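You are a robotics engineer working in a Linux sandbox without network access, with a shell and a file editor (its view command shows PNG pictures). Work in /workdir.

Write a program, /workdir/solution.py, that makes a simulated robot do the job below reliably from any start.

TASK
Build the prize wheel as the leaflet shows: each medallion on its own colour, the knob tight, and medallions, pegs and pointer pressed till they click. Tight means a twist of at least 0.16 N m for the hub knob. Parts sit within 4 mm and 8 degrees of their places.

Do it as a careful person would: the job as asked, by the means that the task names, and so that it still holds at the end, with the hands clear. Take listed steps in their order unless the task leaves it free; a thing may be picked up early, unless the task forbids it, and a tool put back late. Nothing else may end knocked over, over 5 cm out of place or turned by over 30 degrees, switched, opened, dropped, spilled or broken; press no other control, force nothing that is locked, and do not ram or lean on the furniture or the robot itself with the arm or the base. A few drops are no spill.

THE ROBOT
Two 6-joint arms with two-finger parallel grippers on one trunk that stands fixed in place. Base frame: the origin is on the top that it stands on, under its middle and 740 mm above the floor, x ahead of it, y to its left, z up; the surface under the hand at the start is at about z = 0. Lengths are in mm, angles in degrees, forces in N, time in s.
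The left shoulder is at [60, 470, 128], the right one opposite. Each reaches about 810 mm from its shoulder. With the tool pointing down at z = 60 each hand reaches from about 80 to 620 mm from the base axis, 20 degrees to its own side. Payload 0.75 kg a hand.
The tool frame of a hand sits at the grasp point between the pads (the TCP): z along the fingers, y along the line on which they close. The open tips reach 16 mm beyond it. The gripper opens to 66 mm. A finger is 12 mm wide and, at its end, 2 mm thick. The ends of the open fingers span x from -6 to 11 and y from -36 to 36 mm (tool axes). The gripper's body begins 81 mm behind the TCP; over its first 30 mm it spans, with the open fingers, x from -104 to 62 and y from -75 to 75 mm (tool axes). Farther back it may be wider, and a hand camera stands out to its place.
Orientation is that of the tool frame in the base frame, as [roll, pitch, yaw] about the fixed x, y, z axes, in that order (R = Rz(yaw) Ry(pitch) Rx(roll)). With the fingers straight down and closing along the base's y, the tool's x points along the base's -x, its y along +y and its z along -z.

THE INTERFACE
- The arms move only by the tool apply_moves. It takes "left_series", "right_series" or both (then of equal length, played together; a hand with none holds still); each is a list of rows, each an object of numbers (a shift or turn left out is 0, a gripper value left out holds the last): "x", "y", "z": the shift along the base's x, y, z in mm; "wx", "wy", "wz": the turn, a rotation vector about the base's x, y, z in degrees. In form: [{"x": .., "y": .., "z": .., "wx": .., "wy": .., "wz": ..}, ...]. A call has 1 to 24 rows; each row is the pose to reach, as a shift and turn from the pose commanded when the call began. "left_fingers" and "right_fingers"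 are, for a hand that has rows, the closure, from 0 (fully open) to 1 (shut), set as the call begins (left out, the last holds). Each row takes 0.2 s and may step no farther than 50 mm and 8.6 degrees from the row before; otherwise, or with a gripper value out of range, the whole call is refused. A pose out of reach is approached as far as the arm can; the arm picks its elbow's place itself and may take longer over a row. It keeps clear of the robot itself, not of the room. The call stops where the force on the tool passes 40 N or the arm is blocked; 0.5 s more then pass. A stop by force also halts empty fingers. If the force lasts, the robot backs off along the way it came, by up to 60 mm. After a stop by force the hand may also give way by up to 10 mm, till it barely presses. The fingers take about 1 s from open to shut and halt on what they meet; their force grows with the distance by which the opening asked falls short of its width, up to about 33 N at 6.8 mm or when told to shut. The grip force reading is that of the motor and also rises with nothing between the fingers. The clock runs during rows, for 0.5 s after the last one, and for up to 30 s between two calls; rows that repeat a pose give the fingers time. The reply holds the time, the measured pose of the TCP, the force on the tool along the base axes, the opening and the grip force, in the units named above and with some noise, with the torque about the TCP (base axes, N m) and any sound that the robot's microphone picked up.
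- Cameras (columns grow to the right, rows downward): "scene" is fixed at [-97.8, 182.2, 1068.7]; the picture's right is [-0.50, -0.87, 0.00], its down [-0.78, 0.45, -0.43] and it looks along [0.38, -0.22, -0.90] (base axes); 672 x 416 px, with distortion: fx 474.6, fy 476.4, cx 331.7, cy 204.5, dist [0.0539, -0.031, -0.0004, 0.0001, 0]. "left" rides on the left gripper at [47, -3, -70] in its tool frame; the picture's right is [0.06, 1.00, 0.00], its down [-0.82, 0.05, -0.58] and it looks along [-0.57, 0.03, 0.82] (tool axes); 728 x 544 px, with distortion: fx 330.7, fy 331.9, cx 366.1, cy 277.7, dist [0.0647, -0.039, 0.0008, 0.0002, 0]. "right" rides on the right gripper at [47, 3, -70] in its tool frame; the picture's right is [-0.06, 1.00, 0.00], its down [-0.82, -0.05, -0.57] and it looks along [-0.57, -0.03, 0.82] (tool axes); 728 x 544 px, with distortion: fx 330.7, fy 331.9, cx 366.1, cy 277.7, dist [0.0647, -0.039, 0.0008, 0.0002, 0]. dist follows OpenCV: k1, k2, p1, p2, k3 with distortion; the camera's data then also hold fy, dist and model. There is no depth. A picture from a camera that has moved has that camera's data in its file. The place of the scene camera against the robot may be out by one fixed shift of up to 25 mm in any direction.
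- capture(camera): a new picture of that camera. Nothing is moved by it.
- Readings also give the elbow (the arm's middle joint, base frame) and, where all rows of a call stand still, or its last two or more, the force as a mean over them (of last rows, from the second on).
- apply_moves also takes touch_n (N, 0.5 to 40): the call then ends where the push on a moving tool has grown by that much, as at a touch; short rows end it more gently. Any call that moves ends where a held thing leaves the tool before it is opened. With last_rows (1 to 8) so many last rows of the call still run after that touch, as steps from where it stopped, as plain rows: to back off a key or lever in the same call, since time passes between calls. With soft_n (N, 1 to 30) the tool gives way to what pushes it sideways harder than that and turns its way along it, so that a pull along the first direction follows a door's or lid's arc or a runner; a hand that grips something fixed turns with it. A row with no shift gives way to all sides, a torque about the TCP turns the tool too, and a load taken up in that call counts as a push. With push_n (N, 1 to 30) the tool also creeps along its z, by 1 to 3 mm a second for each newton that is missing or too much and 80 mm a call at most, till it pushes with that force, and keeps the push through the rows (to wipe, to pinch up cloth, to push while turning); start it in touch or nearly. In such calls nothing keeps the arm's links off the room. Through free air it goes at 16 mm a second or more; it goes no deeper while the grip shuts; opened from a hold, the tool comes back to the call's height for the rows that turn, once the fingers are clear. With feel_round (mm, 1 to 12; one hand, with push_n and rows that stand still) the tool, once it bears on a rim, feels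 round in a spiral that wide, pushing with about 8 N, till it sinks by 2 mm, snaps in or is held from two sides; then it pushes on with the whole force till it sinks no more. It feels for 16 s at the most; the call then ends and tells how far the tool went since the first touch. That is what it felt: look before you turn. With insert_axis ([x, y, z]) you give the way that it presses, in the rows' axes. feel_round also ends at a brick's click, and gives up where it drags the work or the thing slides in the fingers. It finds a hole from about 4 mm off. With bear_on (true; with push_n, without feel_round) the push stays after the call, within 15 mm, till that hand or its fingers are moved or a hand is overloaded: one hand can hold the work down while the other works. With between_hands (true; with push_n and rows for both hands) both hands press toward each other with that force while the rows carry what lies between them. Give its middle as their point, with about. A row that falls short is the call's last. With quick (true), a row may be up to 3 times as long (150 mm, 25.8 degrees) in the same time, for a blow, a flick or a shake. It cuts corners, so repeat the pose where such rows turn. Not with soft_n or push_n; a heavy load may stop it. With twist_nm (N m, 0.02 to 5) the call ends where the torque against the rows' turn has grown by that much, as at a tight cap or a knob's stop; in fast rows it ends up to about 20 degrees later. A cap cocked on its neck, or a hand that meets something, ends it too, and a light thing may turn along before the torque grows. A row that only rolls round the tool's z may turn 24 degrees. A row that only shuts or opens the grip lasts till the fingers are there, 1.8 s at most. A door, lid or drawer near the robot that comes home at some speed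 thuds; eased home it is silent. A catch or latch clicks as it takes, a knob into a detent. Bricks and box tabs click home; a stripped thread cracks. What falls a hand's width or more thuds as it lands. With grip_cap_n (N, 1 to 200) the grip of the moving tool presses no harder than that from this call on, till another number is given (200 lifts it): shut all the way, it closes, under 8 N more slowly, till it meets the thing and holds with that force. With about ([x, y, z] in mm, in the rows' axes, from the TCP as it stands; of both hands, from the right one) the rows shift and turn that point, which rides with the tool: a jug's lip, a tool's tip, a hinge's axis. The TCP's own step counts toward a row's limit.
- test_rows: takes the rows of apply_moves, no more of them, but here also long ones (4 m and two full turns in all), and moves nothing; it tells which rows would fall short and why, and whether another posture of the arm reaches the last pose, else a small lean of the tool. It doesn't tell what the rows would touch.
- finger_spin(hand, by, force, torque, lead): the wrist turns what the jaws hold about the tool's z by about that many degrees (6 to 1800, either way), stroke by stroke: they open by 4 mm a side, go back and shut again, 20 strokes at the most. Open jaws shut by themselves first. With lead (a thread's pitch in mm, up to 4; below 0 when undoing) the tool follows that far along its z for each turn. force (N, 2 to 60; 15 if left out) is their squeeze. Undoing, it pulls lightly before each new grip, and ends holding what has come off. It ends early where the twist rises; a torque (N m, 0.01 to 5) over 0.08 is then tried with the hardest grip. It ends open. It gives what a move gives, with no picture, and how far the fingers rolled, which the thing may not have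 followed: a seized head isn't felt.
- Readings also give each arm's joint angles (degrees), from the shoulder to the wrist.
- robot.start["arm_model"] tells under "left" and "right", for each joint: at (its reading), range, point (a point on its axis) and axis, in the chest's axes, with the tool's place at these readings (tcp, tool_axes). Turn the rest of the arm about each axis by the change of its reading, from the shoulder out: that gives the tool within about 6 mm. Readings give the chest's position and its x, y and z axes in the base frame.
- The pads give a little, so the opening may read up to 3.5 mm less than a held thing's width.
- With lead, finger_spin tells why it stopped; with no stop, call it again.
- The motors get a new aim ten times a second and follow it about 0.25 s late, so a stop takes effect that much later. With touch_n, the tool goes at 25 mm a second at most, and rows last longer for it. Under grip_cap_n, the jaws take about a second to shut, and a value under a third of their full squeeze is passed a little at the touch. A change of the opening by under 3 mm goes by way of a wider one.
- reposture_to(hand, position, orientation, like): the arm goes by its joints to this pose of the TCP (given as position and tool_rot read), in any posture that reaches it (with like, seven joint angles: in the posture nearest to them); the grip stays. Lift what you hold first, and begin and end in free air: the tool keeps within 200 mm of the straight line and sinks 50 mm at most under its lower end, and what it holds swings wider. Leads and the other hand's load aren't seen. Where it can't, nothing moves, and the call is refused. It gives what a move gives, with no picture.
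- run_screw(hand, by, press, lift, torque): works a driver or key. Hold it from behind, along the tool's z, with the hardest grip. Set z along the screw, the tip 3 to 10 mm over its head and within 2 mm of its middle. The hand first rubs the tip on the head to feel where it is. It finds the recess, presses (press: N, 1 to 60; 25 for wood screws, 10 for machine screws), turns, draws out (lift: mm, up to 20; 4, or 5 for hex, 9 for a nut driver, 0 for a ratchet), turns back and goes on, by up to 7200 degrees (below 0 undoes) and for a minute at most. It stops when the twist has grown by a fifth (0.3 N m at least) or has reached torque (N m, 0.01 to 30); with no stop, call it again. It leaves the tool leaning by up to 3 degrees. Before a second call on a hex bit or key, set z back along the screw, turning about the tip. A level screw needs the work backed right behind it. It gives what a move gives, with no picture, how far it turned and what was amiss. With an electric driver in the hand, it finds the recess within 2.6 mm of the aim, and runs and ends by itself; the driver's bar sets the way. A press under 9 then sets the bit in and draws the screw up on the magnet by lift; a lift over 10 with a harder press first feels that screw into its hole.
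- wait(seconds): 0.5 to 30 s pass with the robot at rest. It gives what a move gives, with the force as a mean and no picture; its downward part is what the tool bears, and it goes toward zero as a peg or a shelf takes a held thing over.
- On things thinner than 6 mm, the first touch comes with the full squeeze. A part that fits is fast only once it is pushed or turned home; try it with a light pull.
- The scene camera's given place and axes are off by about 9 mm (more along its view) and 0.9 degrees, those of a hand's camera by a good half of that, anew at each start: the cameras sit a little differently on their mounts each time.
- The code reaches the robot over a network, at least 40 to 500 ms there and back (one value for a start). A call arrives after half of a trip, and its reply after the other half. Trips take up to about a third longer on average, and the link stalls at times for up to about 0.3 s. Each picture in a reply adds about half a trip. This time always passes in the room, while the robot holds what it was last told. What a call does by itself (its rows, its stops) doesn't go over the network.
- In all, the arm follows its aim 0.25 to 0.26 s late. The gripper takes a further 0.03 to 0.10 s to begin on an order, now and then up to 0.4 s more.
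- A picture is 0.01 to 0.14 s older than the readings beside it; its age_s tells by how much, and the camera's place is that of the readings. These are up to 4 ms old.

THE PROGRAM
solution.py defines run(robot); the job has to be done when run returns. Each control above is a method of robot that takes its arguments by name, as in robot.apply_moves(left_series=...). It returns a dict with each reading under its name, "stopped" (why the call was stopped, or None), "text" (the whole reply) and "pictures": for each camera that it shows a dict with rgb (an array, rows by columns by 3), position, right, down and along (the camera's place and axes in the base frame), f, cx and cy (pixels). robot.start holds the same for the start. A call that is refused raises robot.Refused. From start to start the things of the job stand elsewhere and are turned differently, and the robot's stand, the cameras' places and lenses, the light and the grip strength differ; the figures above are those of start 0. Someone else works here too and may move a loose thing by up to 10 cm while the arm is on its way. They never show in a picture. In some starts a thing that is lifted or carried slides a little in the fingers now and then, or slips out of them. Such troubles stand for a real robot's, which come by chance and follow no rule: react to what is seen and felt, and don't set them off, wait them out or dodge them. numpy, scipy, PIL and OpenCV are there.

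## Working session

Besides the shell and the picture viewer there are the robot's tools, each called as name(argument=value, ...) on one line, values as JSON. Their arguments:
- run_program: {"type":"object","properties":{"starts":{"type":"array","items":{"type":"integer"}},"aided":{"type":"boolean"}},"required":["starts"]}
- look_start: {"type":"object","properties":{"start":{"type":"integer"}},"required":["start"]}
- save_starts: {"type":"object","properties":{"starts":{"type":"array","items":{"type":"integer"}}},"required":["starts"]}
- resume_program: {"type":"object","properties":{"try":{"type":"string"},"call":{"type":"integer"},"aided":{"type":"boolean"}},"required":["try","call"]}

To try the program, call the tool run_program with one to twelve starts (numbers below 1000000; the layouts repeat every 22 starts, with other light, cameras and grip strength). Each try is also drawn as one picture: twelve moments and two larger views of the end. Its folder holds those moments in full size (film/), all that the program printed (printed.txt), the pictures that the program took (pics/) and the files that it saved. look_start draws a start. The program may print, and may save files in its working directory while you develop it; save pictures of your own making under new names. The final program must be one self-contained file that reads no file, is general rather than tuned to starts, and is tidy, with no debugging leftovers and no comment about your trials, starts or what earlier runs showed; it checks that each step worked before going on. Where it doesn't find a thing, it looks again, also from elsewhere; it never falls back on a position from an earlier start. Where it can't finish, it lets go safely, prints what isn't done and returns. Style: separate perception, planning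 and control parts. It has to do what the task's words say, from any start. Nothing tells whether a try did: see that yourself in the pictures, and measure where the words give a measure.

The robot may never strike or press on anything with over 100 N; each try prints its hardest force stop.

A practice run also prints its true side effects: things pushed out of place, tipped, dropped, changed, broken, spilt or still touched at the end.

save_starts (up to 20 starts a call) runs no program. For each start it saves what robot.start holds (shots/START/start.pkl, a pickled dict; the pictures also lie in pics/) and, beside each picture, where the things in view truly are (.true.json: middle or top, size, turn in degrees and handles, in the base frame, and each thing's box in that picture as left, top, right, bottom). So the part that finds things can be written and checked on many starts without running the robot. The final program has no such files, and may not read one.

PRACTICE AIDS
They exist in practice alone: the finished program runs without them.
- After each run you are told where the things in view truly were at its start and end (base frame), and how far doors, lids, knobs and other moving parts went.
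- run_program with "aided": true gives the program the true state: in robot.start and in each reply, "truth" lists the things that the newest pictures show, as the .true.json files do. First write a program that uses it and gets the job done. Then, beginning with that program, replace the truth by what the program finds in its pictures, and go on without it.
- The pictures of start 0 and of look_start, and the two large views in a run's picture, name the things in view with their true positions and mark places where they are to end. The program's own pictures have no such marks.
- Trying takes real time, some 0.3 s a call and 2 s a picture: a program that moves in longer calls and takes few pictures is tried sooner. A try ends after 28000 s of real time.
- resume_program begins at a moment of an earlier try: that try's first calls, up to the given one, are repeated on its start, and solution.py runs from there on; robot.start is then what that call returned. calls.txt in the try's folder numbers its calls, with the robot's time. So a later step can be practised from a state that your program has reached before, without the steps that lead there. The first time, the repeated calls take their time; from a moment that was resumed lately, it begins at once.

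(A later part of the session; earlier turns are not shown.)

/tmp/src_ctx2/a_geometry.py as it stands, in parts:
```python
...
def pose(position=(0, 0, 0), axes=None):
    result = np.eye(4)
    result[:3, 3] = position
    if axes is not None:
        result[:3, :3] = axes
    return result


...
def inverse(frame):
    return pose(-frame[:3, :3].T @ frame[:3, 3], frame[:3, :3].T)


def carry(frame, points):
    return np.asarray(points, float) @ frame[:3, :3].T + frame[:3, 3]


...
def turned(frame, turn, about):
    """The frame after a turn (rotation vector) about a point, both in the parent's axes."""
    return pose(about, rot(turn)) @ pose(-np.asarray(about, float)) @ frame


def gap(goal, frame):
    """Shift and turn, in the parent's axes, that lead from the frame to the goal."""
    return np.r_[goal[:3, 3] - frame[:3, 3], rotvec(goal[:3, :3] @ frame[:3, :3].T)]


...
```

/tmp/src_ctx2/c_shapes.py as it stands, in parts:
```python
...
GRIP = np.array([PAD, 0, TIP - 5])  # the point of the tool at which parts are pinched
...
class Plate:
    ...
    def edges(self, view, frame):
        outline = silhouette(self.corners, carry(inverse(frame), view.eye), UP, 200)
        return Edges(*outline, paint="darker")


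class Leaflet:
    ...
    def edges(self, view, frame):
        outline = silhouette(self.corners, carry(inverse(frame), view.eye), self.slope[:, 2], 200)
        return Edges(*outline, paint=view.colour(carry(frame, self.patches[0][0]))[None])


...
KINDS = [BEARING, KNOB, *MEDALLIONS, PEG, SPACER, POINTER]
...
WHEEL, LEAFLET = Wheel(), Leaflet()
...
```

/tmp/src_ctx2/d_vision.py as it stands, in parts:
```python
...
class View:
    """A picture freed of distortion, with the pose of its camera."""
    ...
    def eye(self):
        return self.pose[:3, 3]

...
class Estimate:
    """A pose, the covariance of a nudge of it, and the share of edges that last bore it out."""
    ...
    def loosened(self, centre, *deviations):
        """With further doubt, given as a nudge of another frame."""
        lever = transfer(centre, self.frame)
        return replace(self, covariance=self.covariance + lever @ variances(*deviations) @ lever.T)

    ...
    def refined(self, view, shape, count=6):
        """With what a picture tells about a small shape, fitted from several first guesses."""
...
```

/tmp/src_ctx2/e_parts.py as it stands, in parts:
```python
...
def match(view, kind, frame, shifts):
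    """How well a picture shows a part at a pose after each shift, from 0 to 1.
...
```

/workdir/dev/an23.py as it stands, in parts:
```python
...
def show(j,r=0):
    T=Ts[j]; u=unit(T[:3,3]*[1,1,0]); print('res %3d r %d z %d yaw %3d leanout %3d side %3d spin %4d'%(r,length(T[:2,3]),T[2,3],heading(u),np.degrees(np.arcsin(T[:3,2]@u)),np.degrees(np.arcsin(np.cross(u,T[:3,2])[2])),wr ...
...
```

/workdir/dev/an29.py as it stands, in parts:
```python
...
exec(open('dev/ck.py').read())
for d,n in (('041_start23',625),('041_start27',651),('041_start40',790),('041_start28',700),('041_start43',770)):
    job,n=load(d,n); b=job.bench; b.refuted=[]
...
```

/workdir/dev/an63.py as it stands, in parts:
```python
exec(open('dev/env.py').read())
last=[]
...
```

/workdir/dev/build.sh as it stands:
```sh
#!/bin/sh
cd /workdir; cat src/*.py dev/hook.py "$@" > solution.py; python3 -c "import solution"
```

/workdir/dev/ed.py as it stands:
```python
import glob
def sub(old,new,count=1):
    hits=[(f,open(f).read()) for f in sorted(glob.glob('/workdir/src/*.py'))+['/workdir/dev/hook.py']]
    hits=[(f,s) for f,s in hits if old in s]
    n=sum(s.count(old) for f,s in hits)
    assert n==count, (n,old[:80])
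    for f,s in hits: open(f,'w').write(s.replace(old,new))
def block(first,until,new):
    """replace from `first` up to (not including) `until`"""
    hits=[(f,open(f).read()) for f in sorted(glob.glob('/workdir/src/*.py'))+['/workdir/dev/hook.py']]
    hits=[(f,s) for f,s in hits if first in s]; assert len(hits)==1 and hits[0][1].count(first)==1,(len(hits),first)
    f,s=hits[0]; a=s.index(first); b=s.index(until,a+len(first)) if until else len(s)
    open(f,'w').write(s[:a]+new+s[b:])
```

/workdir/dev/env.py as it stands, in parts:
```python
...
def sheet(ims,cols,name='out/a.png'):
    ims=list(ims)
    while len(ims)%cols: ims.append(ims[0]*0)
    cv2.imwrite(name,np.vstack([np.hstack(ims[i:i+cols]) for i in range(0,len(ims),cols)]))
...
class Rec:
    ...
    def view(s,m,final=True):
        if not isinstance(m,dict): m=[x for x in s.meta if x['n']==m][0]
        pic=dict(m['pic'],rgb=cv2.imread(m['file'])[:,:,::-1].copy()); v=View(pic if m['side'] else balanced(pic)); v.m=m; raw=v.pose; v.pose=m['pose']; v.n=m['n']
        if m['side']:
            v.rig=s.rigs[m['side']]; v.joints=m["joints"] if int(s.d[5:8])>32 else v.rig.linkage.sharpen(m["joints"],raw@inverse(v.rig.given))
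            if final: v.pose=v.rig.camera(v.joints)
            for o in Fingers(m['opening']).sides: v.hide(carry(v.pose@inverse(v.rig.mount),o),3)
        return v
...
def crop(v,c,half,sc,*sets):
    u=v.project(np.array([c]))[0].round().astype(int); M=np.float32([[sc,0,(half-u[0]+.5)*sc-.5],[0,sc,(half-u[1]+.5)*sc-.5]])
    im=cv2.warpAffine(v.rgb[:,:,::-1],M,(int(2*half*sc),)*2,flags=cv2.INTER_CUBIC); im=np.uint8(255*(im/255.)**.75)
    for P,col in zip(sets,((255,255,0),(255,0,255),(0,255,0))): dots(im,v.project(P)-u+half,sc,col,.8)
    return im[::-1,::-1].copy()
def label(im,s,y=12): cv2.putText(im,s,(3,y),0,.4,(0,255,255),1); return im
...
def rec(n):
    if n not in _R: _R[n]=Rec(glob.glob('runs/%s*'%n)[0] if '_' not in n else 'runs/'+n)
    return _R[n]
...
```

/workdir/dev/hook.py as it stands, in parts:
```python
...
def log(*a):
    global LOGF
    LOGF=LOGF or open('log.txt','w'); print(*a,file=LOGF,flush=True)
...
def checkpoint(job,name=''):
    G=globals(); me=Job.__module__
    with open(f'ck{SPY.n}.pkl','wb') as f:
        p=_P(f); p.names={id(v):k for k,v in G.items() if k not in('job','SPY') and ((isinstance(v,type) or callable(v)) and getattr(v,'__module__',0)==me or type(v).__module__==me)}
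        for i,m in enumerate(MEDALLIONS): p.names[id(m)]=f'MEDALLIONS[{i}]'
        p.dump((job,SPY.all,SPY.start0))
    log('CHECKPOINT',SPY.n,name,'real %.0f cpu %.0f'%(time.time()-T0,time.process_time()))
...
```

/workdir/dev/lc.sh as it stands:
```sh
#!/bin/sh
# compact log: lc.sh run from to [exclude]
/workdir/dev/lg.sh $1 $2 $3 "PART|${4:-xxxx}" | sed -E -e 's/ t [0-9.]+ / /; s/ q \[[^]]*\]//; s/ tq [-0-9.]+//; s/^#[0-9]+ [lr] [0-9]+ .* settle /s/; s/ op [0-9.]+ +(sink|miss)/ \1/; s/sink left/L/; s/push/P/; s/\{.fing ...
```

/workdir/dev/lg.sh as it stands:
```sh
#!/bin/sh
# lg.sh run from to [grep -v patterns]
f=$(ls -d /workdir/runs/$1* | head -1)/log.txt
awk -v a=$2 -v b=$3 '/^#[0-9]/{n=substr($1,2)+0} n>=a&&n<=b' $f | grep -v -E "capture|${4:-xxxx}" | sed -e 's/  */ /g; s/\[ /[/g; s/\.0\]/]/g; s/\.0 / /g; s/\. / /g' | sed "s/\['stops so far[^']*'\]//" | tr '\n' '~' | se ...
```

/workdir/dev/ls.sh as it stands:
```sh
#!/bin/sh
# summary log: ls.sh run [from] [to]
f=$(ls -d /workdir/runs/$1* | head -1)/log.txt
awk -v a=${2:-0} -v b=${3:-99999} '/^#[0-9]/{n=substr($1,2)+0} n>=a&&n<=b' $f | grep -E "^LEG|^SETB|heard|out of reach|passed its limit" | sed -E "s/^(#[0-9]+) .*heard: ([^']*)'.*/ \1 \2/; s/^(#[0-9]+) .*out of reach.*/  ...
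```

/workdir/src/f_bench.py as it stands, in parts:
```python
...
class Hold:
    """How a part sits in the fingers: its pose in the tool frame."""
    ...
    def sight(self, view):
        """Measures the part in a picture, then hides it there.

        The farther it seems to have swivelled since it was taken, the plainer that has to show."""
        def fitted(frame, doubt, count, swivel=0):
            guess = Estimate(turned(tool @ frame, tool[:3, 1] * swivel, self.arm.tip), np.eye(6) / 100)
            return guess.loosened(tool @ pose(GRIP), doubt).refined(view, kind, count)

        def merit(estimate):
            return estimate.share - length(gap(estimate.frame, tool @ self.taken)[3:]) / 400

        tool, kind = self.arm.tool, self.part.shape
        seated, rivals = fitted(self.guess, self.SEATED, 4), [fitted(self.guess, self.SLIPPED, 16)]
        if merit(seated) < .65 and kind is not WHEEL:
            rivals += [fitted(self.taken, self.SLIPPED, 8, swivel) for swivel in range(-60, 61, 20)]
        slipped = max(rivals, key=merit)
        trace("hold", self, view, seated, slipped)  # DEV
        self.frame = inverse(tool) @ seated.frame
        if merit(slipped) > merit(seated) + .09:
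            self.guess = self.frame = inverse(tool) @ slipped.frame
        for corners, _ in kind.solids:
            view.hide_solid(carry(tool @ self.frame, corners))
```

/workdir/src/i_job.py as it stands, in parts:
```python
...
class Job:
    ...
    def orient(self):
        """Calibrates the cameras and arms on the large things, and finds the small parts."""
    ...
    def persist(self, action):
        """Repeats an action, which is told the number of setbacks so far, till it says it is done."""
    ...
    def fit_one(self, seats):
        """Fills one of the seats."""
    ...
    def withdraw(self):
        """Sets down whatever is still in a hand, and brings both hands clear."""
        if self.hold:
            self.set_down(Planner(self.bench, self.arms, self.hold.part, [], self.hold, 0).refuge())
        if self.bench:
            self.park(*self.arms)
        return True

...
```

```bash
cd /workdir; grep -n "def suits" -A2 src/f_bench.py; cat > /tmp/t2.py <<'E'
exec(open('dev/env.py').read())
ims=[]
for d,n in (('041_start27',685),('041_start27',689),('054_start224',799),('054_start225',697),('055_start131',371),('041_start28',775)):
    R=rec(d); v=R.view(n,False)
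    g=[x for x in R.D['fits'] if x[0]==n and x[1]=='guess'][0]
    kind=[k for k in list(KINDS)+[WHEEL] if k.name==g[2]][0]
    tool=v.pose@inverse(v.m['mount']); tip=carry(tool,GRIP); v.clear=View(dict(v.m['pic'],rgb=v.rgb)).clear
    out=[]
    for sw in range(-60,61,20):
        e=Estimate(turned(g[3],tool[:3,1]*sw,tip),np.eye(6)/100).loosened(tool@pose(GRIP),Hold.SLIPPED).refined(v,kind,8)
        out.append((e.share,gap(inverse(tool)@e.frame,inverse(tool)@g[3])[4],e))
    print(d,n,' '.join('%.2f@%.0f'%o[:2] for o in out))
    b=max(out,key=lambda o:o[0])[2]
    ims.append(label(crop(v,tip,110,2,carry(g[3],kind.edges(v,g[3]).points),carry(b.frame,kind.edges(v,b.frame).points)),'%s %d'%(d,n)))
sheet(ims,3)
E
python3 /tmp/t2.py
```

```text
345:    def suits(self, grasp):
346-        return abs(wrap(self.key[1] - grasp.key[1])) <= 15
347-
041_start27 685 0.59@-65 0.55@-37 0.50@-27 0.46@15 0.48@22 0.45@38 0.48@69
041_start27 689 0.64@-43 0.67@-26 0.55@-12 0.65@-9 0.52@15 0.43@33 0.38@55
054_start224 799 0.44@-68 0.37@-40 0.53@4 0.67@13 0.72@16 0.61@41 0.58@53
054_start225 697 0.50@-61 0.52@-30 0.52@-24 0.57@-6 0.54@5 0.51@43 0.58@61
055_start131 371 0.35@-55 0.40@-21 0.51@1 0.54@1 0.53@1 0.65@56 0.57@68
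041_start28 775 0.43@-65 0.56@-32 0.59@-13 0.73@10 0.72@10 0.63@29 0.58@49
```

View /workdir/out/a.png

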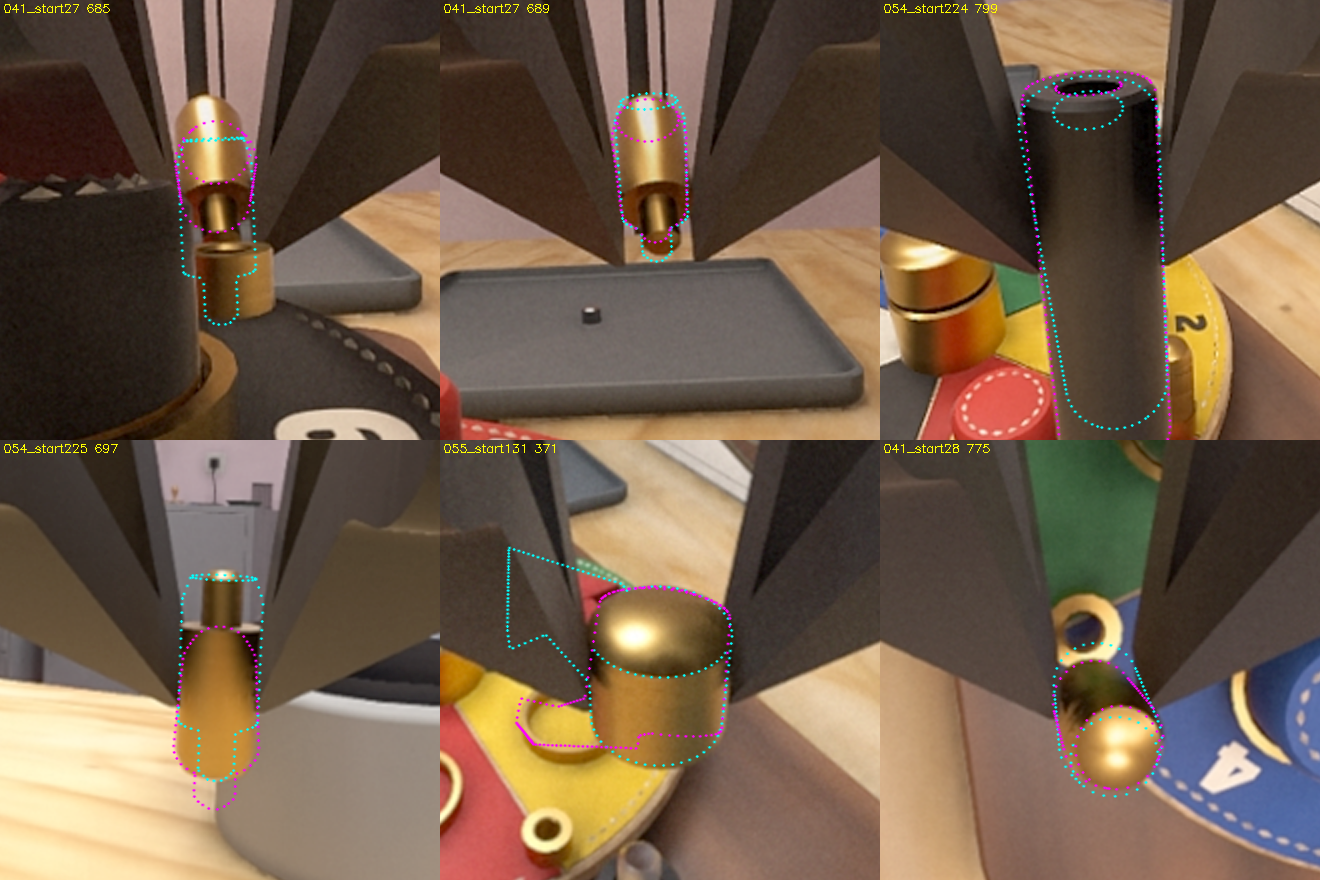

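```bash
cd /workdir; python3 - <<'E'
import glob,re
import numpy as np
for f in sorted(glob.glob('runs/0[45]*/log.txt')):
    kind=None;n=0;rows=[];L=open(f).read().split('\n')
    for i,l in enumerate(L):
        if l.startswith('LEG'): kind=' '.join(l.split()[2:4]).split('[')[0]; where='seat' if 'seat' in l else 'stage'
        if l.startswith('#'): n=l.split()[0]
        m=re.match(r'\s+HOLD ([\d.]+) \[([^\]]*)\] ([\d.]+) \[([^\]]*)\](.*)',l)
        if m and .035<float(m[3])-float(m[1])<.075:
            nxt=[x for x in L[i+1:i+200] if 'HOLD' in x or 'heard' in x or x.startswith(('LEG','SETB'))][:3]
            print(f.split('/')[1],n,kind,where,m[1],m[2],'|',m[3],m[4],m[5],[('snap' if 'snap' in x else x.split()[0]) for x in nxt])
E
```

```text
041_start23 #377 white medallion seat 0.57 -4.0 -0.1 -0.4 0.0 -15.2 | 0.61 -4.6 -0.1 -0.3 0.1 -17.9  ERR [4.7 0.1 -0.1] tilt 14/17 ['HOLD', 'HOLD', 'HOLD']
041_start23 #380 white medallion seat 0.56 -3.3 -0.0 -0.3 0.0 -12.0 | 0.62 -4.3 -0.0 -0.5 -0.0 -17.3  ERR [5.7 0.3 -0.5] tilt 1/4 ['HOLD', 'HOLD', 'snap']
041_start23 #383 white medallion seat 0.58 -3.6 -0.0 -0.3 0.0 -13.5 | 0.63 -4.3 -0.1 -0.5 0.0 -17.0  ERR [4.5 -0.2 -0.7] tilt 2/7 ['HOLD', 'snap', 'LEG']
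041_start23 #390 white medallion seat 0.51 -1.9 0.1 -0.2 -0.1 -5.8 | 0.58 -4.0 0.1 -1.1 -0.2 -21.2  ERR [4.7 -0.1 -1.9] tilt 6/13 ['snap', 'LEG', 'LEG']
041_start23 #679 peg  seat 0.62 -1.8 -0.5 -1.0 0.2 -0.5 | 0.69 -1.3 -0.4 -1.5 0.4 8.9  ERR [8.0 -1.3 -0.2] tilt 2/13 ['LEG', 'SETBACK', 'LEG']
041_start23 #857 peg  seat 0.72 -1.4 -0.1 0.7 -0.0 -3.3 | 0.77 -2.8 -0.0 3.9 -0.0 -1.5  ERR [5.1 -0.6 -1.7] tilt 3/1 ['HOLD', 'snap', 'LEG']
041_start23 #1027 peg  seat 0.73 -1.2 0.0 0.5 -0.1 -2.4 | 0.77 -2.7 -0.0 3.2 -0.1 -1.8  ERR [5.7 -0.5 -2.3] tilt 0/2 ['HOLD', 'HOLD', 'snap']
041_start23 #1033 peg  seat 0.73 -1.5 -0.1 0.6 -0.1 -3.5 | 0.77 -2.7 -0.0 3.3 -0.2 -2.1  ERR [4.4 -0.3 -2.3] tilt 0/2 ['snap', 'LEG', '#1108']
041_start23 #1193 peg  seat 0.71 -0.0 -0.1 0.9 -0.1 -1.1 | 0.76 -1.1 -0.1 3.6 0.0 1.2  ERR [3.9 0.2 -1.8] tilt 1/2 ['HOLD', 'snap', 'LEG']
041_start23 #1518 peg  seat 0.73 -1.8 -0.0 0.8 -0.2 -5.2 | 0.77 -3.1 0.0 3.1 -0.1 -5.1  ERR [4.6 0.3 -2.3] tilt 5/3 ['HOLD', 'HOLD', 'snap']
041_start23 #1524 peg  seat 0.74 -1.8 -0.0 0.7 -0.2 -5.1 | 0.78 -3.1 0.0 2.9 -0.1 -4.8  ERR [4.1 -0.1 -2.3] tilt 1/1 ['snap']
041_start27 #786 peg  seat 0.74 -0.2 0.2 0.6 -0.1 -1.9 | 0.78 -0.1 0.2 2.0 -0.2 4.4  ERR [-1.3 0.9 -0.4] tilt 1/4 ['snap', 'SETBACK', 'SETBACK']
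041_start28 #797 peg  seat 0.68 1.1 -0.0 1.2 -0.0 1.8 | 0.72 0.7 -0.2 2.8 0.1 2.2  ERR [2.1 -0.4 0.8] tilt 0/0 ['HOLD', 'HOLD', 'HOLD']
041_start38 #386 blue medallion seat 0.67 2.3 -0.0 -1.8 -0.0 6.5 | 0.72 3.6 -0.0 -4.8 -0.2 6.3  ERR [-6.4 -0.3 -0.6] tilt 2/5 ['snap', 'LEG', 'LEG']
041_start38 #598 peg  seat 0.72 -0.4 0.1 1.1 0.0 -1.7 | 0.76 -1.1 -0.1 3.1 0.0 -0.6  ERR [-6.0 -0.7 0.6] tilt 1/1 ['HOLD', 'snap', 'LEG']
041_start40 #1024 peg  seat 0.68 -1.2 -0.0 0.6 0.1 -1.3 | 0.74 -2.6 0.2 2.6 -0.1 -1.1  ERR [6.8 -3.4 -1.5] tilt 1/1 ['HOLD', 'snap', 'LEG']
041_start40 #1027 peg  seat 0.68 -1.2 -0.1 0.6 0.1 -1.5 | 0.73 -2.3 0.1 2.6 -0.1 -0.5  ERR [7.1 -3.9 -1.0] tilt 0/0 ['snap', 'LEG', '#1105']
041_start40 #1108 peg  seat 0.70 -1.1 -0.0 0.7 0.0 -1.3 | 0.74 -2.0 0.1 2.5 -0.0 -0.4  ERR [7.7 -3.8 -1.1] tilt 1/1 ['HOLD', 'snap', 'LEG']
041_start40 #1113 peg  seat 0.67 -0.9 -0.0 0.7 0.1 -0.9 | 0.71 -1.7 0.1 2.4 -0.1 0.3  ERR [7.7 -4.6 -1.5] tilt 0/0 ['snap', 'LEG', '#1186']
041_start40 #1189 peg  seat 0.70 -1.1 -0.1 0.6 0.2 -1.5 | 0.74 -1.9 0.0 2.2 0.1 -0.9  ERR [7.5 -4.5 -1.0] tilt 1/1 ['HOLD', 'snap', 'LEG']
041_start40 #1194 peg  seat 0.68 -0.8 -0.1 0.7 0.1 -0.8 | 0.72 -1.8 0.0 2.4 0.1 -0.3  ERR [7.4 -4.3 -1.6] tilt 0/1 ['snap', 'LEG', '#1270']
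041_start40 #1273 peg  seat 0.67 -1.4 -0.1 0.5 0.1 -2.2 | 0.71 -2.2 0.1 2.3 0.0 -0.8  ERR [6.8 -3.7 -1.7] tilt 1/0 ['HOLD', 'snap', 'LEG']
041_start40 #1278 peg  seat 0.65 -1.1 -0.1 0.5 0.2 -1.2 | 0.69 -2.0 0.1 2.2 0.0 -0.4  ERR [7.2 -4.1 -2.1] tilt 0/1 ['snap', 'LEG', '#1349']
041_start40 #1352 peg  seat 0.67 -1.4 -0.0 0.6 0.0 -2.2 | 0.72 -2.2 0.1 2.6 -0.0 -0.6  ERR [7.1 -4.8 -1.3] tilt 2/0 ['HOLD', 'snap', 'LEG']
041_start40 #1358 peg  seat 0.67 -1.1 -0.1 0.6 0.2 -1.2 | 0.72 -2.1 0.2 2.5 -0.1 -0.6  ERR [6.6 -4.2 -1.6] tilt 0/1 ['snap', 'LEG', '#1436']
041_start40 #1439 peg  seat 0.65 -1.7 -0.0 0.8 0.1 -2.4 | 0.72 -2.8 0.1 3.1 -0.0 -1.2  ERR [6.2 -4.3 -0.7] tilt 2/0 ['HOLD', 'HOLD', 'HOLD']
041_start40 #1443 peg  seat 0.64 -0.9 -0.3 0.7 0.4 -0.8 | 0.71 -2.9 0.2 3.0 -0.1 -1.2  ERR [6.4 -3.3 -0.9] tilt 1/1 ['HOLD', 'HOLD', 'HOLD']
041_start40 #1548 peg  seat 0.69 -1.4 -0.0 0.8 -0.0 -1.8 | 0.75 -2.4 0.1 2.8 -0.1 -0.9  ERR [6.6 -3.8 -1.1] tilt 2/1 ['HOLD', 'HOLD', 'snap']
041_start40 #1556 peg  seat 0.65 -0.8 -0.1 0.8 0.1 -0.7 | 0.72 -2.3 0.2 2.7 -0.1 -0.8  ERR [5.7 -3.7 -1.9] tilt 0/1 ['HOLD', 'snap']
041_start43 #485 blue medallion seat 0.72 0.6 -0.1 -0.1 -0.2 0.6 | 0.77 0.7 -0.1 -0.4 -0.2 0.3  ERR [1.7 4.3 0.3] tilt 0/1 ['HOLD', 'HOLD', 'snap']
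041_start43 #488 blue medallion seat 0.69 1.2 -0.2 -0.6 0.1 2.2 | 0.76 1.1 -0.2 -1.0 0.0 0.6  ERR [1.3 4.2 0.2] tilt 1/1 ['HOLD', 'snap', 'LEG']
041_start43 #491 blue medallion seat 0.69 1.0 -0.2 -0.6 0.0 1.4 | 0.75 1.1 -0.2 -1.0 0.0 0.6  ERR [1.4 4.2 -0.4] tilt 1/3 ['snap', 'LEG', 'HOLD']
041_start43 #715 peg  seat 0.64 -0.3 -0.2 -0.2 -0.1 -0.6 | 0.69 -3.0 -1.2 -1.4 -0.2 -7.1  ERR [-2.1 4.8 -7.7] tilt 1/12 ['snap', 'LEG', 'HOLD']
042_start45 #484 black medallion seat 0.65 1.6 0.1 -0.1 -0.0 1.7 | 0.70 1.6 0.2 -7.1 0.8 -25.5  ERR [5.0 0.4 -1.2] tilt 1/0 ['HOLD', 'snap', '#493']
042_start49 #210 knob  stage 0.66 -0.0 -0.0 0.2 -0.1 -0.5 | 0.70 -0.1 0.1 0.1 -0.2 -2.0  ERR [-0.0 0.8 1.3] tilt 0/1 ['LEG', 'HOLD', 'HOLD']
042_start49 #727 peg  stage 0.75 -0.5 -0.1 1.4 0.1 -3.1 | 0.79 -0.9 -0.1 3.5 0.1 2.4  ERR [-0.8 -0.5 0.7] tilt 2/1 ['LEG', 'HOLD', 'HOLD']
042_start62 #386 green medallion seat 0.69 2.5 0.0 -0.9 0.1 4.2 | 0.75 2.1 0.0 -1.2 -0.0 0.5  ERR [6.6 -0.6 -0.1] tilt 1/5 ['HOLD', 'HOLD', 'snap']
042_start62 #484 black medallion seat 0.67 1.3 0.1 0.9 -0.0 3.4 | 0.72 0.2 0.0 2.2 -0.2 -0.0  ERR [6.1 -2.8 0.7] tilt 3/1 ['HOLD', 'HOLD', 'snap']
052_start3 #330 spacer  stage 0.71 -0.5 -0.1 -0.3 0.0 0.1 | 0.77 -0.5 -0.0 -0.2 0.0 0.2  ERR [-3.4 -1.2 -0.7] tilt 0/180 ['LEG', 'HOLD', 'HOLD']
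053_start142 #201 wheel  seat 0.41 -0.0 -0.0 -0.0 -0.0 -0.1 | 0.46 -0.1 0.0 0.0 -0.0 -0.1  ERR [-2.4 -6.8 -0.2] tilt 1/2 ['LEG', 'HOLD', 'LEG']
053_start142 #229 knob  stage 0.75 -0.2 0.1 0.3 0.2 1.0 | 0.79 0.1 0.1 0.5 0.2 2.7  ERR [-0.5 -0.5 1.1] tilt 0/1 ['LEG', 'HOLD', 'HOLD']
053_start142 #1110 pointer  seat 0.61 -0.2 -0.2 0.9 0.4 -1.4 | 0.65 -0.6 0.0 0.8 -0.8 -2.7   ['snap']
053_start37 #224 knob  stage 0.69 -0.2 0.0 -0.3 0.0 -0.3 | 0.73 -0.3 0.1 0.2 -0.1 1.2  ERR [-4.1 0.3 0.9] tilt 0/2 ['LEG', 'HOLD', 'HOLD']
053_start559 #196 wheel  seat 0.42 0.3 0.1 0.2 -0.1 -0.2 | 0.46 0.3 0.1 0.2 -0.1 -0.2  ERR [-1.4 2.7 -0.5] tilt 0/0 ['HOLD']
053_start559 #612 yellow medallion seat 0.58 -0.0 0.1 -0.0 -0.1 0.6 | 0.62 5.2 0.5 -5.3 -0.5 49.1  ERR [-0.6 1.7 -1.5] tilt 1/1 ['snap', 'LEG', 'LEG']
054_start224 #373 blue medallion seat 0.23 0.6 0.1 -0.0 0.1 2.3 | 0.30 8.3 1.3 -6.0 -1.2 33.8  ERR [0.2 -3.0 0.8] tilt 1/2 ['snap', 'LEG', 'HOLD']
054_start225 #217 knob  stage 0.66 0.3 -0.0 0.4 -0.1 1.7 | 0.71 0.1 -0.0 0.4 -0.0 -0.3  ERR [-0.1 1.0 1.4] tilt 1/0 ['LEG', 'HOLD', 'HOLD']
054_start227 #554 black medallion seat 0.58 0.5 0.2 -0.4 -0.1 1.1 | 0.65 -5.2 0.2 -3.3 0.1 -39.6  ERR [1.8 5.0 -0.5] tilt 1/0 ['snap', 'LEG', 'HOLD']
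054_start228 #345 knob  stage 0.69 -0.2 -0.2 -0.5 0.0 0.8 | 0.73 -0.3 -0.2 0.1 0.0 1.8  ERR [2.2 -0.1 0.3] tilt 0/1 ['LEG', 'HOLD', 'HOLD']
054_start241 #526 black medallion seat 0.64 -0.7 0.0 -1.2 0.0 -3.1 | 0.68 -3.5 -0.0 -2.5 0.1 -13.1  ERR [1.2 2.2 0.9] tilt 0/4 ['HOLD', 'HOLD', 'HOLD']
054_start241 #832 pointer  seat 0.51 -0.1 -0.2 -0.7 0.1 1.3 | 0.56 6.7 0.7 -11.9 -1.8 78.1   ['HOLD', 'snap']
```

```bash
cd /workdir; cat > /tmp/e2.py <<'E'
exec(open('/workdir/dev/ed.py').read())
sub('''        The farther it seems to have swivelled since it was taken, the plainer that has to show."""''','''        The stouter it is and the farther it seems to have swivelled, the plainer that has to show."""''')
sub('''tool @ self.taken)[3:]) / 400''','''tool @ self.taken)[3:]) * kind.radius / 4000''')
sub('''merit(seated) + .09''','''merit(seated) + .075''')
E
python3 /tmp/e2.py; python3 - <<'E'
exec(open('dev/env.py').read())
print([(k.name,k.radius,k.height,k.pinch) for k in KINDS],WHEEL.radius)
E
sed -i "s/re.sub(r'\\\\\[\[^\\\\\]\]\*\\\\\] ','',l,1)/l[:10]/" /tmp/t1.py; timeout 550 python3 /tmp/t1.py 2>/dev/null | paste - - | cut -c1-20,150-| head -0;  timeout 550 python3 /tmp/t1.py 2>/dev/null | grep -B1 ACCEPT | grep -v '^--' | cut -c1-80 | paste - -
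cat > dev/x15.py <<'E'
MAXSB=8
def main(job):
    job.persist(lambda s: job.orient() or True); b=job.bench
    for step in b.steps[:2]+[b.steps[5]]: checkpoint(job); job.fit_one(step)
    seat=b.seats[-1]; _sight=Hold.sight; wrong=[1]
    def sight(self,view):
        _sight(self,view)
        if wrong: wrong.pop(); self.guess=self.frame=turned(self.frame,[0,56,0],GRIP)
    Hold.sight=sight
    for _ in range(3):
        if not seat.filled: checkpoint(job); job.fit_one([seat])
    job.withdraw(); print(job.unclicked)
E
dev/build.sh dev/x15.py
```

```text
[('bearing', np.float64(27.2), np.float64(12.0), 7), ('knob', np.float64(16.2), np.float64(18.0), 8), ('red medallion', np.float64(13.05), np.float64(21.0), 15), ('yellow medallion', np.float64(13.05), np.float64(21.0), 15), ('green medallion', np.float64(13.05), np.float64(21.0), 15), ('blue medallion', np.float64(13.05), np.float64(21.0), 15), ('white medallion', np.float64(13.05), np.float64(21.0), 15), ('black medallion', np.float64(13.05), np.float64(21.0), 15), ('peg', np.float64(5.95), np.float64(30.0), 19), ('spacer', np.float64(8.9), np.float64(58.0), 42), ('pointer', np.float64(10.0), np.float64(19.0), 12)] 17.0
041_start27 685 peg HOLD 0.38 	     NEW 0.38 0.59 [-21.3  -0.3   0.8   1.  -64.9  -0.2] ACCEPT
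041_start27 689 peg HOLD 0.54 	     NEW 0.54 0.65 [-3.7 -0.3  4.1  0.7 -9.3 -0.7] ACCEPT
041_start28 761 peg HOLD 0.64 	     NEW 0.64 0.73 [ 2.2  0.5  5.  -0.2 10.  -3.3] ACCEPT
041_start28 766 peg HOLD 0.65 	     NEW 0.65 0.73 [ 2.4  0.4  5.1 -0.1 10.5 -2.7] ACCEPT
041_start28 775 peg HOLD 0.63 	     NEW 0.63 0.73 [ 2.   0.5  4.9 -0.3  9.6 -3. ] ACCEPT
041_start28 806 peg HOLD 0.50 	     NEW 0.50 0.73 [ -1.5  -0.3  -0.5   0.3 -11.7   0.3] ACCEPT
041_start40 1447 peg HOLD 0.60 	     NEW 0.60 0.69 [-2.8  0.2  2.9 -0.1 -1.2  0.7] ACCEPT
041_start40 1453 peg HOLD 0.66 	     NEW 0.66 0.75 [-3.   0.3  3.1 -0.2 -1.3  0.9] ACCEPT
041_start40 1461 peg HOLD 0.66 	     NEW 0.66 0.73 [-2.8  0.2  3.  -0.1 -1.1  0.6] ACCEPT
041_start40 1467 peg HOLD 0.63 	     NEW 0.63 0.71 [-2.6  0.2  2.9 -0.  -0.8  0.6] ACCEPT
042_start24 494 green medallion HOLD 0.36 	     NEW 0.36 0.65 [ 0.6  0.   8.1  0.  -6.2 -0.1] ACCEPT
042_start25 778 white medallion HOLD 0.47 	     NEW 0.47 0.59 [-0.5  0.  -0.9  0.  -6.4 -0.8] ACCEPT
042_start62 390 green medallion HOLD 0.68 	     NEW 0.68 0.76 [ 2.2  0.1 -1.3  0.1  0.5  1.3] ACCEPT
053_start142 515 red medallion HOLD 0.71 	     NEW 0.71 0.79 [ 1.   0.1  2.9  0.1 -1.5  0.1] ACCEPT
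053_start142 521 red medallion HOLD 0.67 	     NEW 0.67 0.78 [ 1.2 -0.   2.6  0.2 -1.3 -0.4] ACCEPT
053_start6 800 peg HOLD 0.65 	     NEW 0.65 0.77 [-1.6 -0.2  6.3  0.3 -3.7  0.5] ACCEPT
054_start224 799 spacer HOLD 0.61 	     NEW 0.61 0.72 [ 9.2  0.1 -5.8  0.  16.2 -0.1] ACCEPT
054_start225 697 peg HOLD 0.44 	     NEW 0.44 0.57 [ 2.7  0.2  7.8 -0.3 -5.6 -0.7] ACCEPT
054_start231 738 pointer HOLD 0.43 	     NEW 0.43 0.76 [  3.1  -0.3  -1.3  -1.    0.4 -13.4] ACCEPT
054_start232 729 peg HOLD 0.69 	     NEW 0.69 0.79 [-2.6  0.   5.8  0.   3.7  0.5] ACCEPT
054_start241 721 peg HOLD 0.63 	     NEW 0.63 0.77 [-1.3  0.  -4.2 -0.2 -1.1  0.1] ACCEPT
055_start234 287 pointer HOLD 0.41 	     NEW 0.41 0.79 [  2.5  -0.1  -1.   -1.4   0.2 -12.5] ACCEPT
```

run_program(starts=[131,233], aided=true)

```text
start 131: the program ran to its end; ended at 907 s after 377 calls; force stops 0; side effects: none; picture: runs/056_start131/film.png
truly, at the start (base frame, mm): wheel base middle [213.0, 81.0, 45.0], turned -89.0 degrees; nylon bearing middle [-25.0, -268.0, 6.0], turned -136.0 degrees; prize wheel middle [240.0, 354.0, 20.0], turned -74.0 degrees; long spacer middle [365.0, -35.0, 29.0], turned 92.0 degrees; red medallion middle [221.0, -230.0, 15.0], turned -99.0 degrees; yellow medallion middle [200.0, -278.0, 15.0], turned 141.0 degrees; green medallion middle [175.0, -204.0, 15.0], turned -112.0 degrees; blue medallion middle [59.0, -237.0, 11.0], turned 6.0 degrees; white medallion middle [359.0, -93.0, 11.0], turned -11.0 degrees; hub knob middle [371.0, -212.0, 9.0], turned -77.0 degrees; black medallion middle [182.0, -405.0, 11.0], turned 94.0 degrees; brass peg middle [183.0, -152.0, 19.0], turned 106.0 degrees; brass peg middle [357.0, -283.0, 15.0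], turned 137.0 degrees; brass peg middle [107.0, -79.0, 19.0], turned 3.0 degrees; brass peg middle [172.0, -127.0, 19.0], turned -2.0 degrees; brass peg middle [36.0, -352.0, 15.0], turned 39.0 degrees
truly, at the end (base frame, mm): wheel base middle [213.0, 81.0, 45.0], turned -89.0 degrees; prize wheel middle [213.0, 101.0, 50.0], turned -119.0 degrees; long spacer middle [215.0, -21.0, 51.0], turned 108.0 degrees; red medallion middle [221.0, -230.0, 15.0], turned -99.0 degrees; yellow medallion middle [200.0, -278.0, 15.0], turned 141.0 degrees; green medallion middle [175.0, -204.0, 15.0], turned -112.0 degrees; blue medallion middle [59.0, -237.0, 11.0], turned 6.0 degrees; white medallion middle [359.0, -93.0, 11.0], turned -11.0 degrees; hub knob middle [371.0, -212.0, 9.0], turned -77.0 degrees; black medallion middle [182.0, -405.0, 11.0], turned 94.0 degrees; brass peg middle [183.0, -152.0, 19.0], turned 106.0 degrees; brass peg middle [357.0, -283.0, 15.0], turned 137.0 degrees; brass peg middle [107.0, -79.0, 19.0], turned 3.0 degrees; brass peg middle [172.0, -127.0, 19.0], turned -2.0 degrees; brass peg middle [353.0, -153.0, 15.0], turned 57.0 degrees; red pointer middle [214.0, -1.0, 90.0], turned -89.0 degrees
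setback: the pointer has swivelled in the hand
   at 256
setback: the pointer has swivelled in the hand
   at 259
setback: the pointer has swivelled in the hand
   at 297
the pointer is 0.2 degrees off its place
0
DONE
calls 377 real 964 robot 764 cpu 195 mem 323

start 233: the program ran to its end; ended at 1242 s after 597 calls; force stops 0; side effects: none; picture: runs/056_start233/film.png
truly, at the start (base frame, mm): wheel base middle [258.0, 90.0, 45.0], turned -90.0 degrees; nylon bearing middle [31.0, -233.0, 6.0], turned 132.0 degrees; prize wheel middle [255.0, 389.0, 20.0], turned -80.0 degrees; long spacer middle [397.0, 150.0, 29.0], turned -8.0 degrees; red medallion middle [234.0, -431.0, 11.0], turned -96.0 degrees; yellow medallion middle [353.0, -129.0, 15.0], turned 178.0 degrees; green medallion middle [417.0, -389.0, 11.0], turned 164.0 degrees; blue medallion middle [409.0, -4.0, 11.0], turned -113.0 degrees; white medallion middle [201.0, -325.0, 15.0], turned -127.0 degrees; hub knob middle [297.0, -307.0, 13.0], turned 9.0 degrees; black medallion middle [399.0, 65.0, 11.0], turned 83.0 degrees; brass peg middle [125.0, -183.0, 15.0], turned 86.0 degrees; brass peg middle [178.0, -80.0, 19.0], turned -179.0 degrees; brass peg middle [88.0, -60.0, 15.0], turned -56.0 degrees; brass peg middle [289.0, -221.0, 19.0], turned -59.0 degrees; brass peg middle [416.0, -430.0, 15.0], turned -73.0 degrees
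truly, at the end (base frame, mm): wheel base middle [258.0, 90.0, 45.0], turned -90.0 degrees; prize wheel middle [258.0, 110.0, 50.0], turned -120.0 degrees; long spacer middle [259.0, -12.0, 51.0], turned -37.0 degrees; red medallion middle [234.0, -431.0, 11.0], turned -96.0 degrees; yellow medallion middle [353.0, -129.0, 15.0], turned 178.0 degrees; green medallion middle [417.0, -389.0, 11.0], turned 164.0 degrees; blue medallion middle [409.0, -4.0, 11.0], turned -113.0 degrees; white medallion middle [201.0, -325.0, 15.0], turned -127.0 degrees; hub knob middle [297.0, -307.0, 13.0], turned 9.0 degrees; black medallion middle [399.0, 65.0, 11.0], turned 83.0 degrees; brass peg middle [125.0, -183.0, 15.0], turned 86.0 degrees; brass peg middle [178.0, -80.0, 19.0], turned -179.0 degrees; brass peg middle [88.0, -60.0, 15.0], turned -56.0 degrees; brass peg middle [289.0, -221.0, 19.0], turned -59.0 degrees; brass peg middle [416.0, -430.0, 15.0], turned -73.0 degrees; brass peg middle [419.0, -289.0, 15.0], turned -153.0 degrees
setback: row 1 steps farther than a row can; nothing moved
   at 286
setback: the pointer has swivelled in the hand
   at 494
setback: the pointer has swivelled in the hand
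   at 497
setback: the right hand does not get to its place
   at 507
setback: the right hand does not get to its place
   at 516
the pointer is 0.1 degrees off its place
0
DONE
calls 597 real 1339 robot 1064 cpu 268 mem 313
```

```bash
cd /workdir; dev/ls.sh 056_start131 230; echo; dev/ls.sh 056_start233 100; dev/lc.sh 056_start233 278 290;  dev/lc.sh 056_start233 490 530
```

```text
#242 pointer [-7 -143 9] up 1 cost 0 (r 20, 300) seat [215 -17 80]
SETBACK #256 the pointer has swivelled in the hand 
#256 pointer [-7 -143 9] up 1 cost 5 (r 20, 300) stage 0 [459 -308 11]
SETBACK #259 the pointer has swivelled in the hand 
#261 pointer [-7 -143 9] up 1 cost 1 (r 20, 300) stage 1 [455 -300 0]
#271 pointer [455 -300 9] up 1 cost 0 (r 20, 315) seat [216 -18 80]
SETBACK #297 the pointer has swivelled in the hand 
#297 pointer [454 -300 7] up 1 cost 3 (r 20, 315) stage 1 [455 -300 0]
#337 pointer [455 -300 9] up 1 cost 0 (r 0, 120) seat [216 -18 80] #360 snap

 #285 OOR
SETBACK #286 row 1 steps farther than a row can; nothing moved 
#371 bearing [34 -231 6] up 1 cost 0 (r 30, 0) seat [261 112 22]
#412 wheel [256 392 20] up 1 cost 0 (l 0, 0) seat [260 112 34]
#450 spacer [399 154 29] up 1 cost 0 (l 10, 0) seat [261 -10 22]
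#480 pointer [422 -184 9] up 1 cost 0 (r 10, 270) seat [262 -9 80]
SETBACK #494 the pointer has swivelled in the hand 
#494 pointer [426 -184 9] up 1 cost 5 (r 10, 270) stage 0 [116 -40 11]
SETBACK #497 the pointer has swivelled in the hand 
#499 pointer [426 -184 9] up 1 cost 1 (r 10, 270) stage 1 [125 -45 0]
SETBACK #507 the right hand does not get to its place 
#509 pointer [426 -184 9] up 1 cost 2 (r 10, 270) stage 1 [125 -45 0]
SETBACK #516 the right hand does not get to its place 
#518 pointer [426 -184 9] up 1 cost 2 (r 10, 270) stage 1 [125 45 0]
#557 pointer [125 47 9] up 1 cost 0 (r 20, 300) seat [261 -10 80] #580 snap
#279 r 7 go s[-0.3 0.4 -0.5]
#282 r 6 go s[1.1 0 -0.8]
#285 r 22 [-102.5 -150.7 255.3] f [1 -2.2 -6.5] op 66 ["right hand out of reach, approached as far as the arm can: row 3 (row 3: the arm would meet the robot's body; short by 34 mm and 4 degrees)"]
SETBACK #286 row 1 steps farther than a row can; nothing moved 
#287 r 3 go s[0.1 0.2 1.5]
#290 r 4 go
#490 r 2 [422.4 -191.8 22.4] f [-9.1 -6.5 0.5] op 19 
#491 r 4 go
#492 r 7 go s[-2.1 -0.9 -2]
 HOLD 0.72 [1 -0.1 -0.8 -0.1 0.7] 0.73 [1.2 -0.1 -1.3 0.2 0.7]  sight Plate doubt 5.1 m 38 sh 0.58 [-0.8 -0.2 0.3 0.1 -0 -0.2] guide spacer 0.57 [0.6 -0.3 -0.3]
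SETBACK #494 the pointer has swivelled in the hand 
LEG #494 pointer [426 -184.1 9.7] up 1 cost 5.8 ('right', 10, 270) op 42 42 stage 0 [116.8 -40.2 11.9] turn 0
#495 r 7 go s[1 1.3 -2]
 HOLD 0.34 [-0.7 -0.1 -0.6 0 -0.5] 0.75 [-8.1 0 7.2 0 -56.8] 
SETBACK #497 the pointer has swivelled in the hand 
#498 r 1 [132.9 -54.6 64.2] f [0 -0.5 -1.4] op 19 
#499 r 5 go
LEG #499 pointer [426 -184.1 9.7] up 1 cost 1.8 ('right', 10, 270) op 42 42 stage 1 [125 -45 0] turn 0
#500 r 24 [102.4 -289.4 248.6] f [-1.4 -5.5 -6.6] op 19 
#501 r 20 go s[-0.1 -0.8 2.6]
 HOLD 0.73 [-0.1 -0.1 -0 0.1 0.4] 0.73 [-0.2 -0.1 0 0 0.4] 
#504 r 5 go s[1 4.2 5.5] s[0.9 3.5 5.6] s[0.7 1.5 5]
SETBACK #507 the right hand does not get to its place 
#508 r 1 [123.6 -50.6 34.8] f [-2.1 -4.1 3.2] op 19.2 
#509 r 8 go
LEG #509 pointer [426 -184.1 9.7] up 1 cost 2.1 ('right', 10, 270) op 42 42 stage 1 [125 -45 0] turn 0
#510 r 2 go s[1.3 1.1 -0.2]
 HOLD 0.72 [-0.3 0.1 -0.3 -0.7 -1.1] 0.72 [-0.3 0.1 -0.2 -0.8 -1.2] 
#513 r 5 go s[-0.3 2 5.8] s[-0.2 2.4 5.5] s[-0.3 2.4 5.6]
SETBACK #516 the right hand does not get to its place 
#517 r 1 [122.5 -50.2 34.9] f [-0.5 0 2.9] op 19.2 
#518 r 8 go
LEG #518 pointer [426 -184.1 9.7] up 1 cost 2.8 ('right', 10, 270) op 42 33 stage 1 [125 45 0] turn 0
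#519 r 22 go s[-0.2 1.1 -1.7]
 HOLD 0.71 [-0.3 0.2 -0.1 -0.9 -1.4] 0.71 [-0.3 0.2 0.1 -1.2 -1.5] 
#522 r 4 go s[0.2 1.2 2.2] L 11.7 P -4.0
#524 r 4 [123.8 40 22] f [-0.7 -6.2 2.5] L 3 P 0.3
#525 r 4 [124 40.8 21.9] f [-1.3 -10.8 3.1] L 2.9 P 1.7
#526 r 1 [123.8 40.7 22] f [-0.5 -1 -0.8] op 19 
#527 r 4 F0.5} [124.5 41.5 22] f [1.1 5.4 -1.3] op 33 
#528 r 4 go
#529 r 24 [228.5 -508.7 241.2] f [5.1 -0.4 4.1] op 33 
#530 r 1 go
```

```bash
cd /workdir; dev/lc.sh 056_start131 286 345 | cut -c1-250; grep -n "inspect\|ADOPT\|PART" runs/056_start233/log.txt | cut -c1-100 | head -70
```

```text
#286 r 3 go s[3.2 -1.4 -0.5] s[0.5 0 0.1]
 HOLD 0.58 [1.2 0 -0 -0.1 4.8] 0.58 [1.1 -0.1 0.3 0.1 5.3] ERR [1.5 2.7 0.5] tilt 0/2 sight Plate doubt 1.3 m 36 sh 0.44 [-0.4 2.9 0.4 0.4 -0.1 0.3] guide spacer 0.59 [0.4 -2.1 -0.3] LINE way [-0.3 0.1 -0.7] target [217.6 -17.6 78] sh 0.59 L 24.7 P -
#290 r 4 [220.3 -24.4 115.9] f [-1.6 -6.8 6.4] L 18.8 P 3.5
#291 r 4 [221.4 -23.2 114.5] f [-0.7 -4.8 8.5] L 17.4 P 4.6
#292 r 4 [221.5 -23.3 109.7] f [-1.2 -6.1 5.5] L 12.5 P 3.5
#293 r 4 [221.6 -23.1 109.4] f [-1.6 -3.5 13.3] L 12.2 P 6.7
#294 r 2 [221.7 -23.2 109.4] f [-0.9 -2.8 -4] op 19.1 
#295 r 2 go s[0.2 1 0.9]
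 HOLD 0.44 [1.6 -0.1 -0 0.3 4.8] 0.69 [4.4 0.2 -3.8 -0.1 27.1] ERR [3.3 3.7 3.6] tilt 1/23 sight Plate doubt 4.2 m 45 sh 0.54 [-0.4 1.4 0 -0 -0 -0.1] guide spacer 0.53 [0.6 -1.6 -0.2]
SETBACK #297 the pointer has swivelled in the hand 
LEG #297 pointer [454.9 -300.7 7.7] up 1 cost 3.2 ('right', 20, 315) op 42 42 stage 1 [455 -300 0] turn 0
#298 r 24 [455.7 -296.8 175.5] f [0.5 0.1 3.8] op 18.9 
#299 r 3 go s[-1.3 0.7 2.2]
 HOLD 0.68 [-0.1 -0.1 0.1 0.1 -0] 0.69 [-0.2 -0.1 0.6 0 0.4] ERR [3.9 4.6 -1.3] tilt 2/2
#302 r 5 go s[0.8 1.1 1] L 10.2 P -4.2
#304 r 4 [454.8 -298.1 28.9] f [-1.6 -2.2 1.9] L 3.1 P 0.5
#305 r 4 [453.9 -298.5 27.1] f [-1.6 -2.3 1.3] L 1.3 P 0.3
#306 r 4 [453.9 -298.6 27.1] f [-3.5 -2.8 3.8] L 1.3 P 1.5
#307 r 4 [454 -298.6 26.9] f [0.9 1.4 4.2] L 1.1 P 2.2
#308 r 1 [454 -298.7 26.9] f [3.3 3.1 0] op 18.9 
#309 r 4 F0.36} [453.9 -298.8 26.8] f [2 3.2 0.1] op 41.9 
#310 r 4 go
#311 r 18 go sight Plate doubt 3.5 m 160 sh 0.78 [-1.2 -0.2 -0.7 -0 0 -0.2] sight Plate doubt 75.3 m 160 sh 0.78 [-0.9 0.5 -1.9 -0.1 0 -0.3] sight Plate doubt 3.5 m 143 sh 0.82 [-0.8 -0 -0 0 0 -0.1] sight Plate doubt 75.3 m 143 sh 0.83 [-0.9 -0.1 0.2
 inspect [447 -274 0.] 4
#314 r 13 go s[-0.6 -1 -0.2]
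#317 r 9 go s[-0.1 -2 -1.1]
#320 r 11 go s[0.7 2 0.4]
#323 r 24 go s[-0.2 -0.2 -1.2]
 inspect [471 -322 0.] 4
#326 r 4 go s[1.1 -1.2 1.1]
#329 r 10 go s[-0.4 1.3 -0.8]
#332 r 6 go s[-0.9 -0.3 -0.8]
#335 r 17 go s[0.1 0.3 1.7]
 ADOPT pointer 0.80 [455 -300.4 9.5] [0 -0 1] ERR [4.4 3.7 -0.5] tilt 0/0
LEG #337 pointer [455 -300.4 9.5] up 1 cost 0.6 ('right', 0, 120) op 42 42 seat [216.7 -18 80] turn 0
#338 r 15 go
#340 r 12 go s[-0.8 -0.7 -1.3]
 EXAM 0.81 0.77 [0.2 0.6 -1.9 0.6 0.5 0.1] ERR [4.7 4.2 -2.7] tilt 0/0
#343 r 5 go s[-0.3 0.8 1.8] s[1.2 0.4 1]
1056:   inspect [ 420. -154.    0.] 4
1077:   inspect [104.  26.   0.] 4
1100:  ADOPT pointer 0.80 [125.2 47.0 9.5] [0.0 0.0 1.0] 
1153:   inspect [263.  -9.  99.] 4
```

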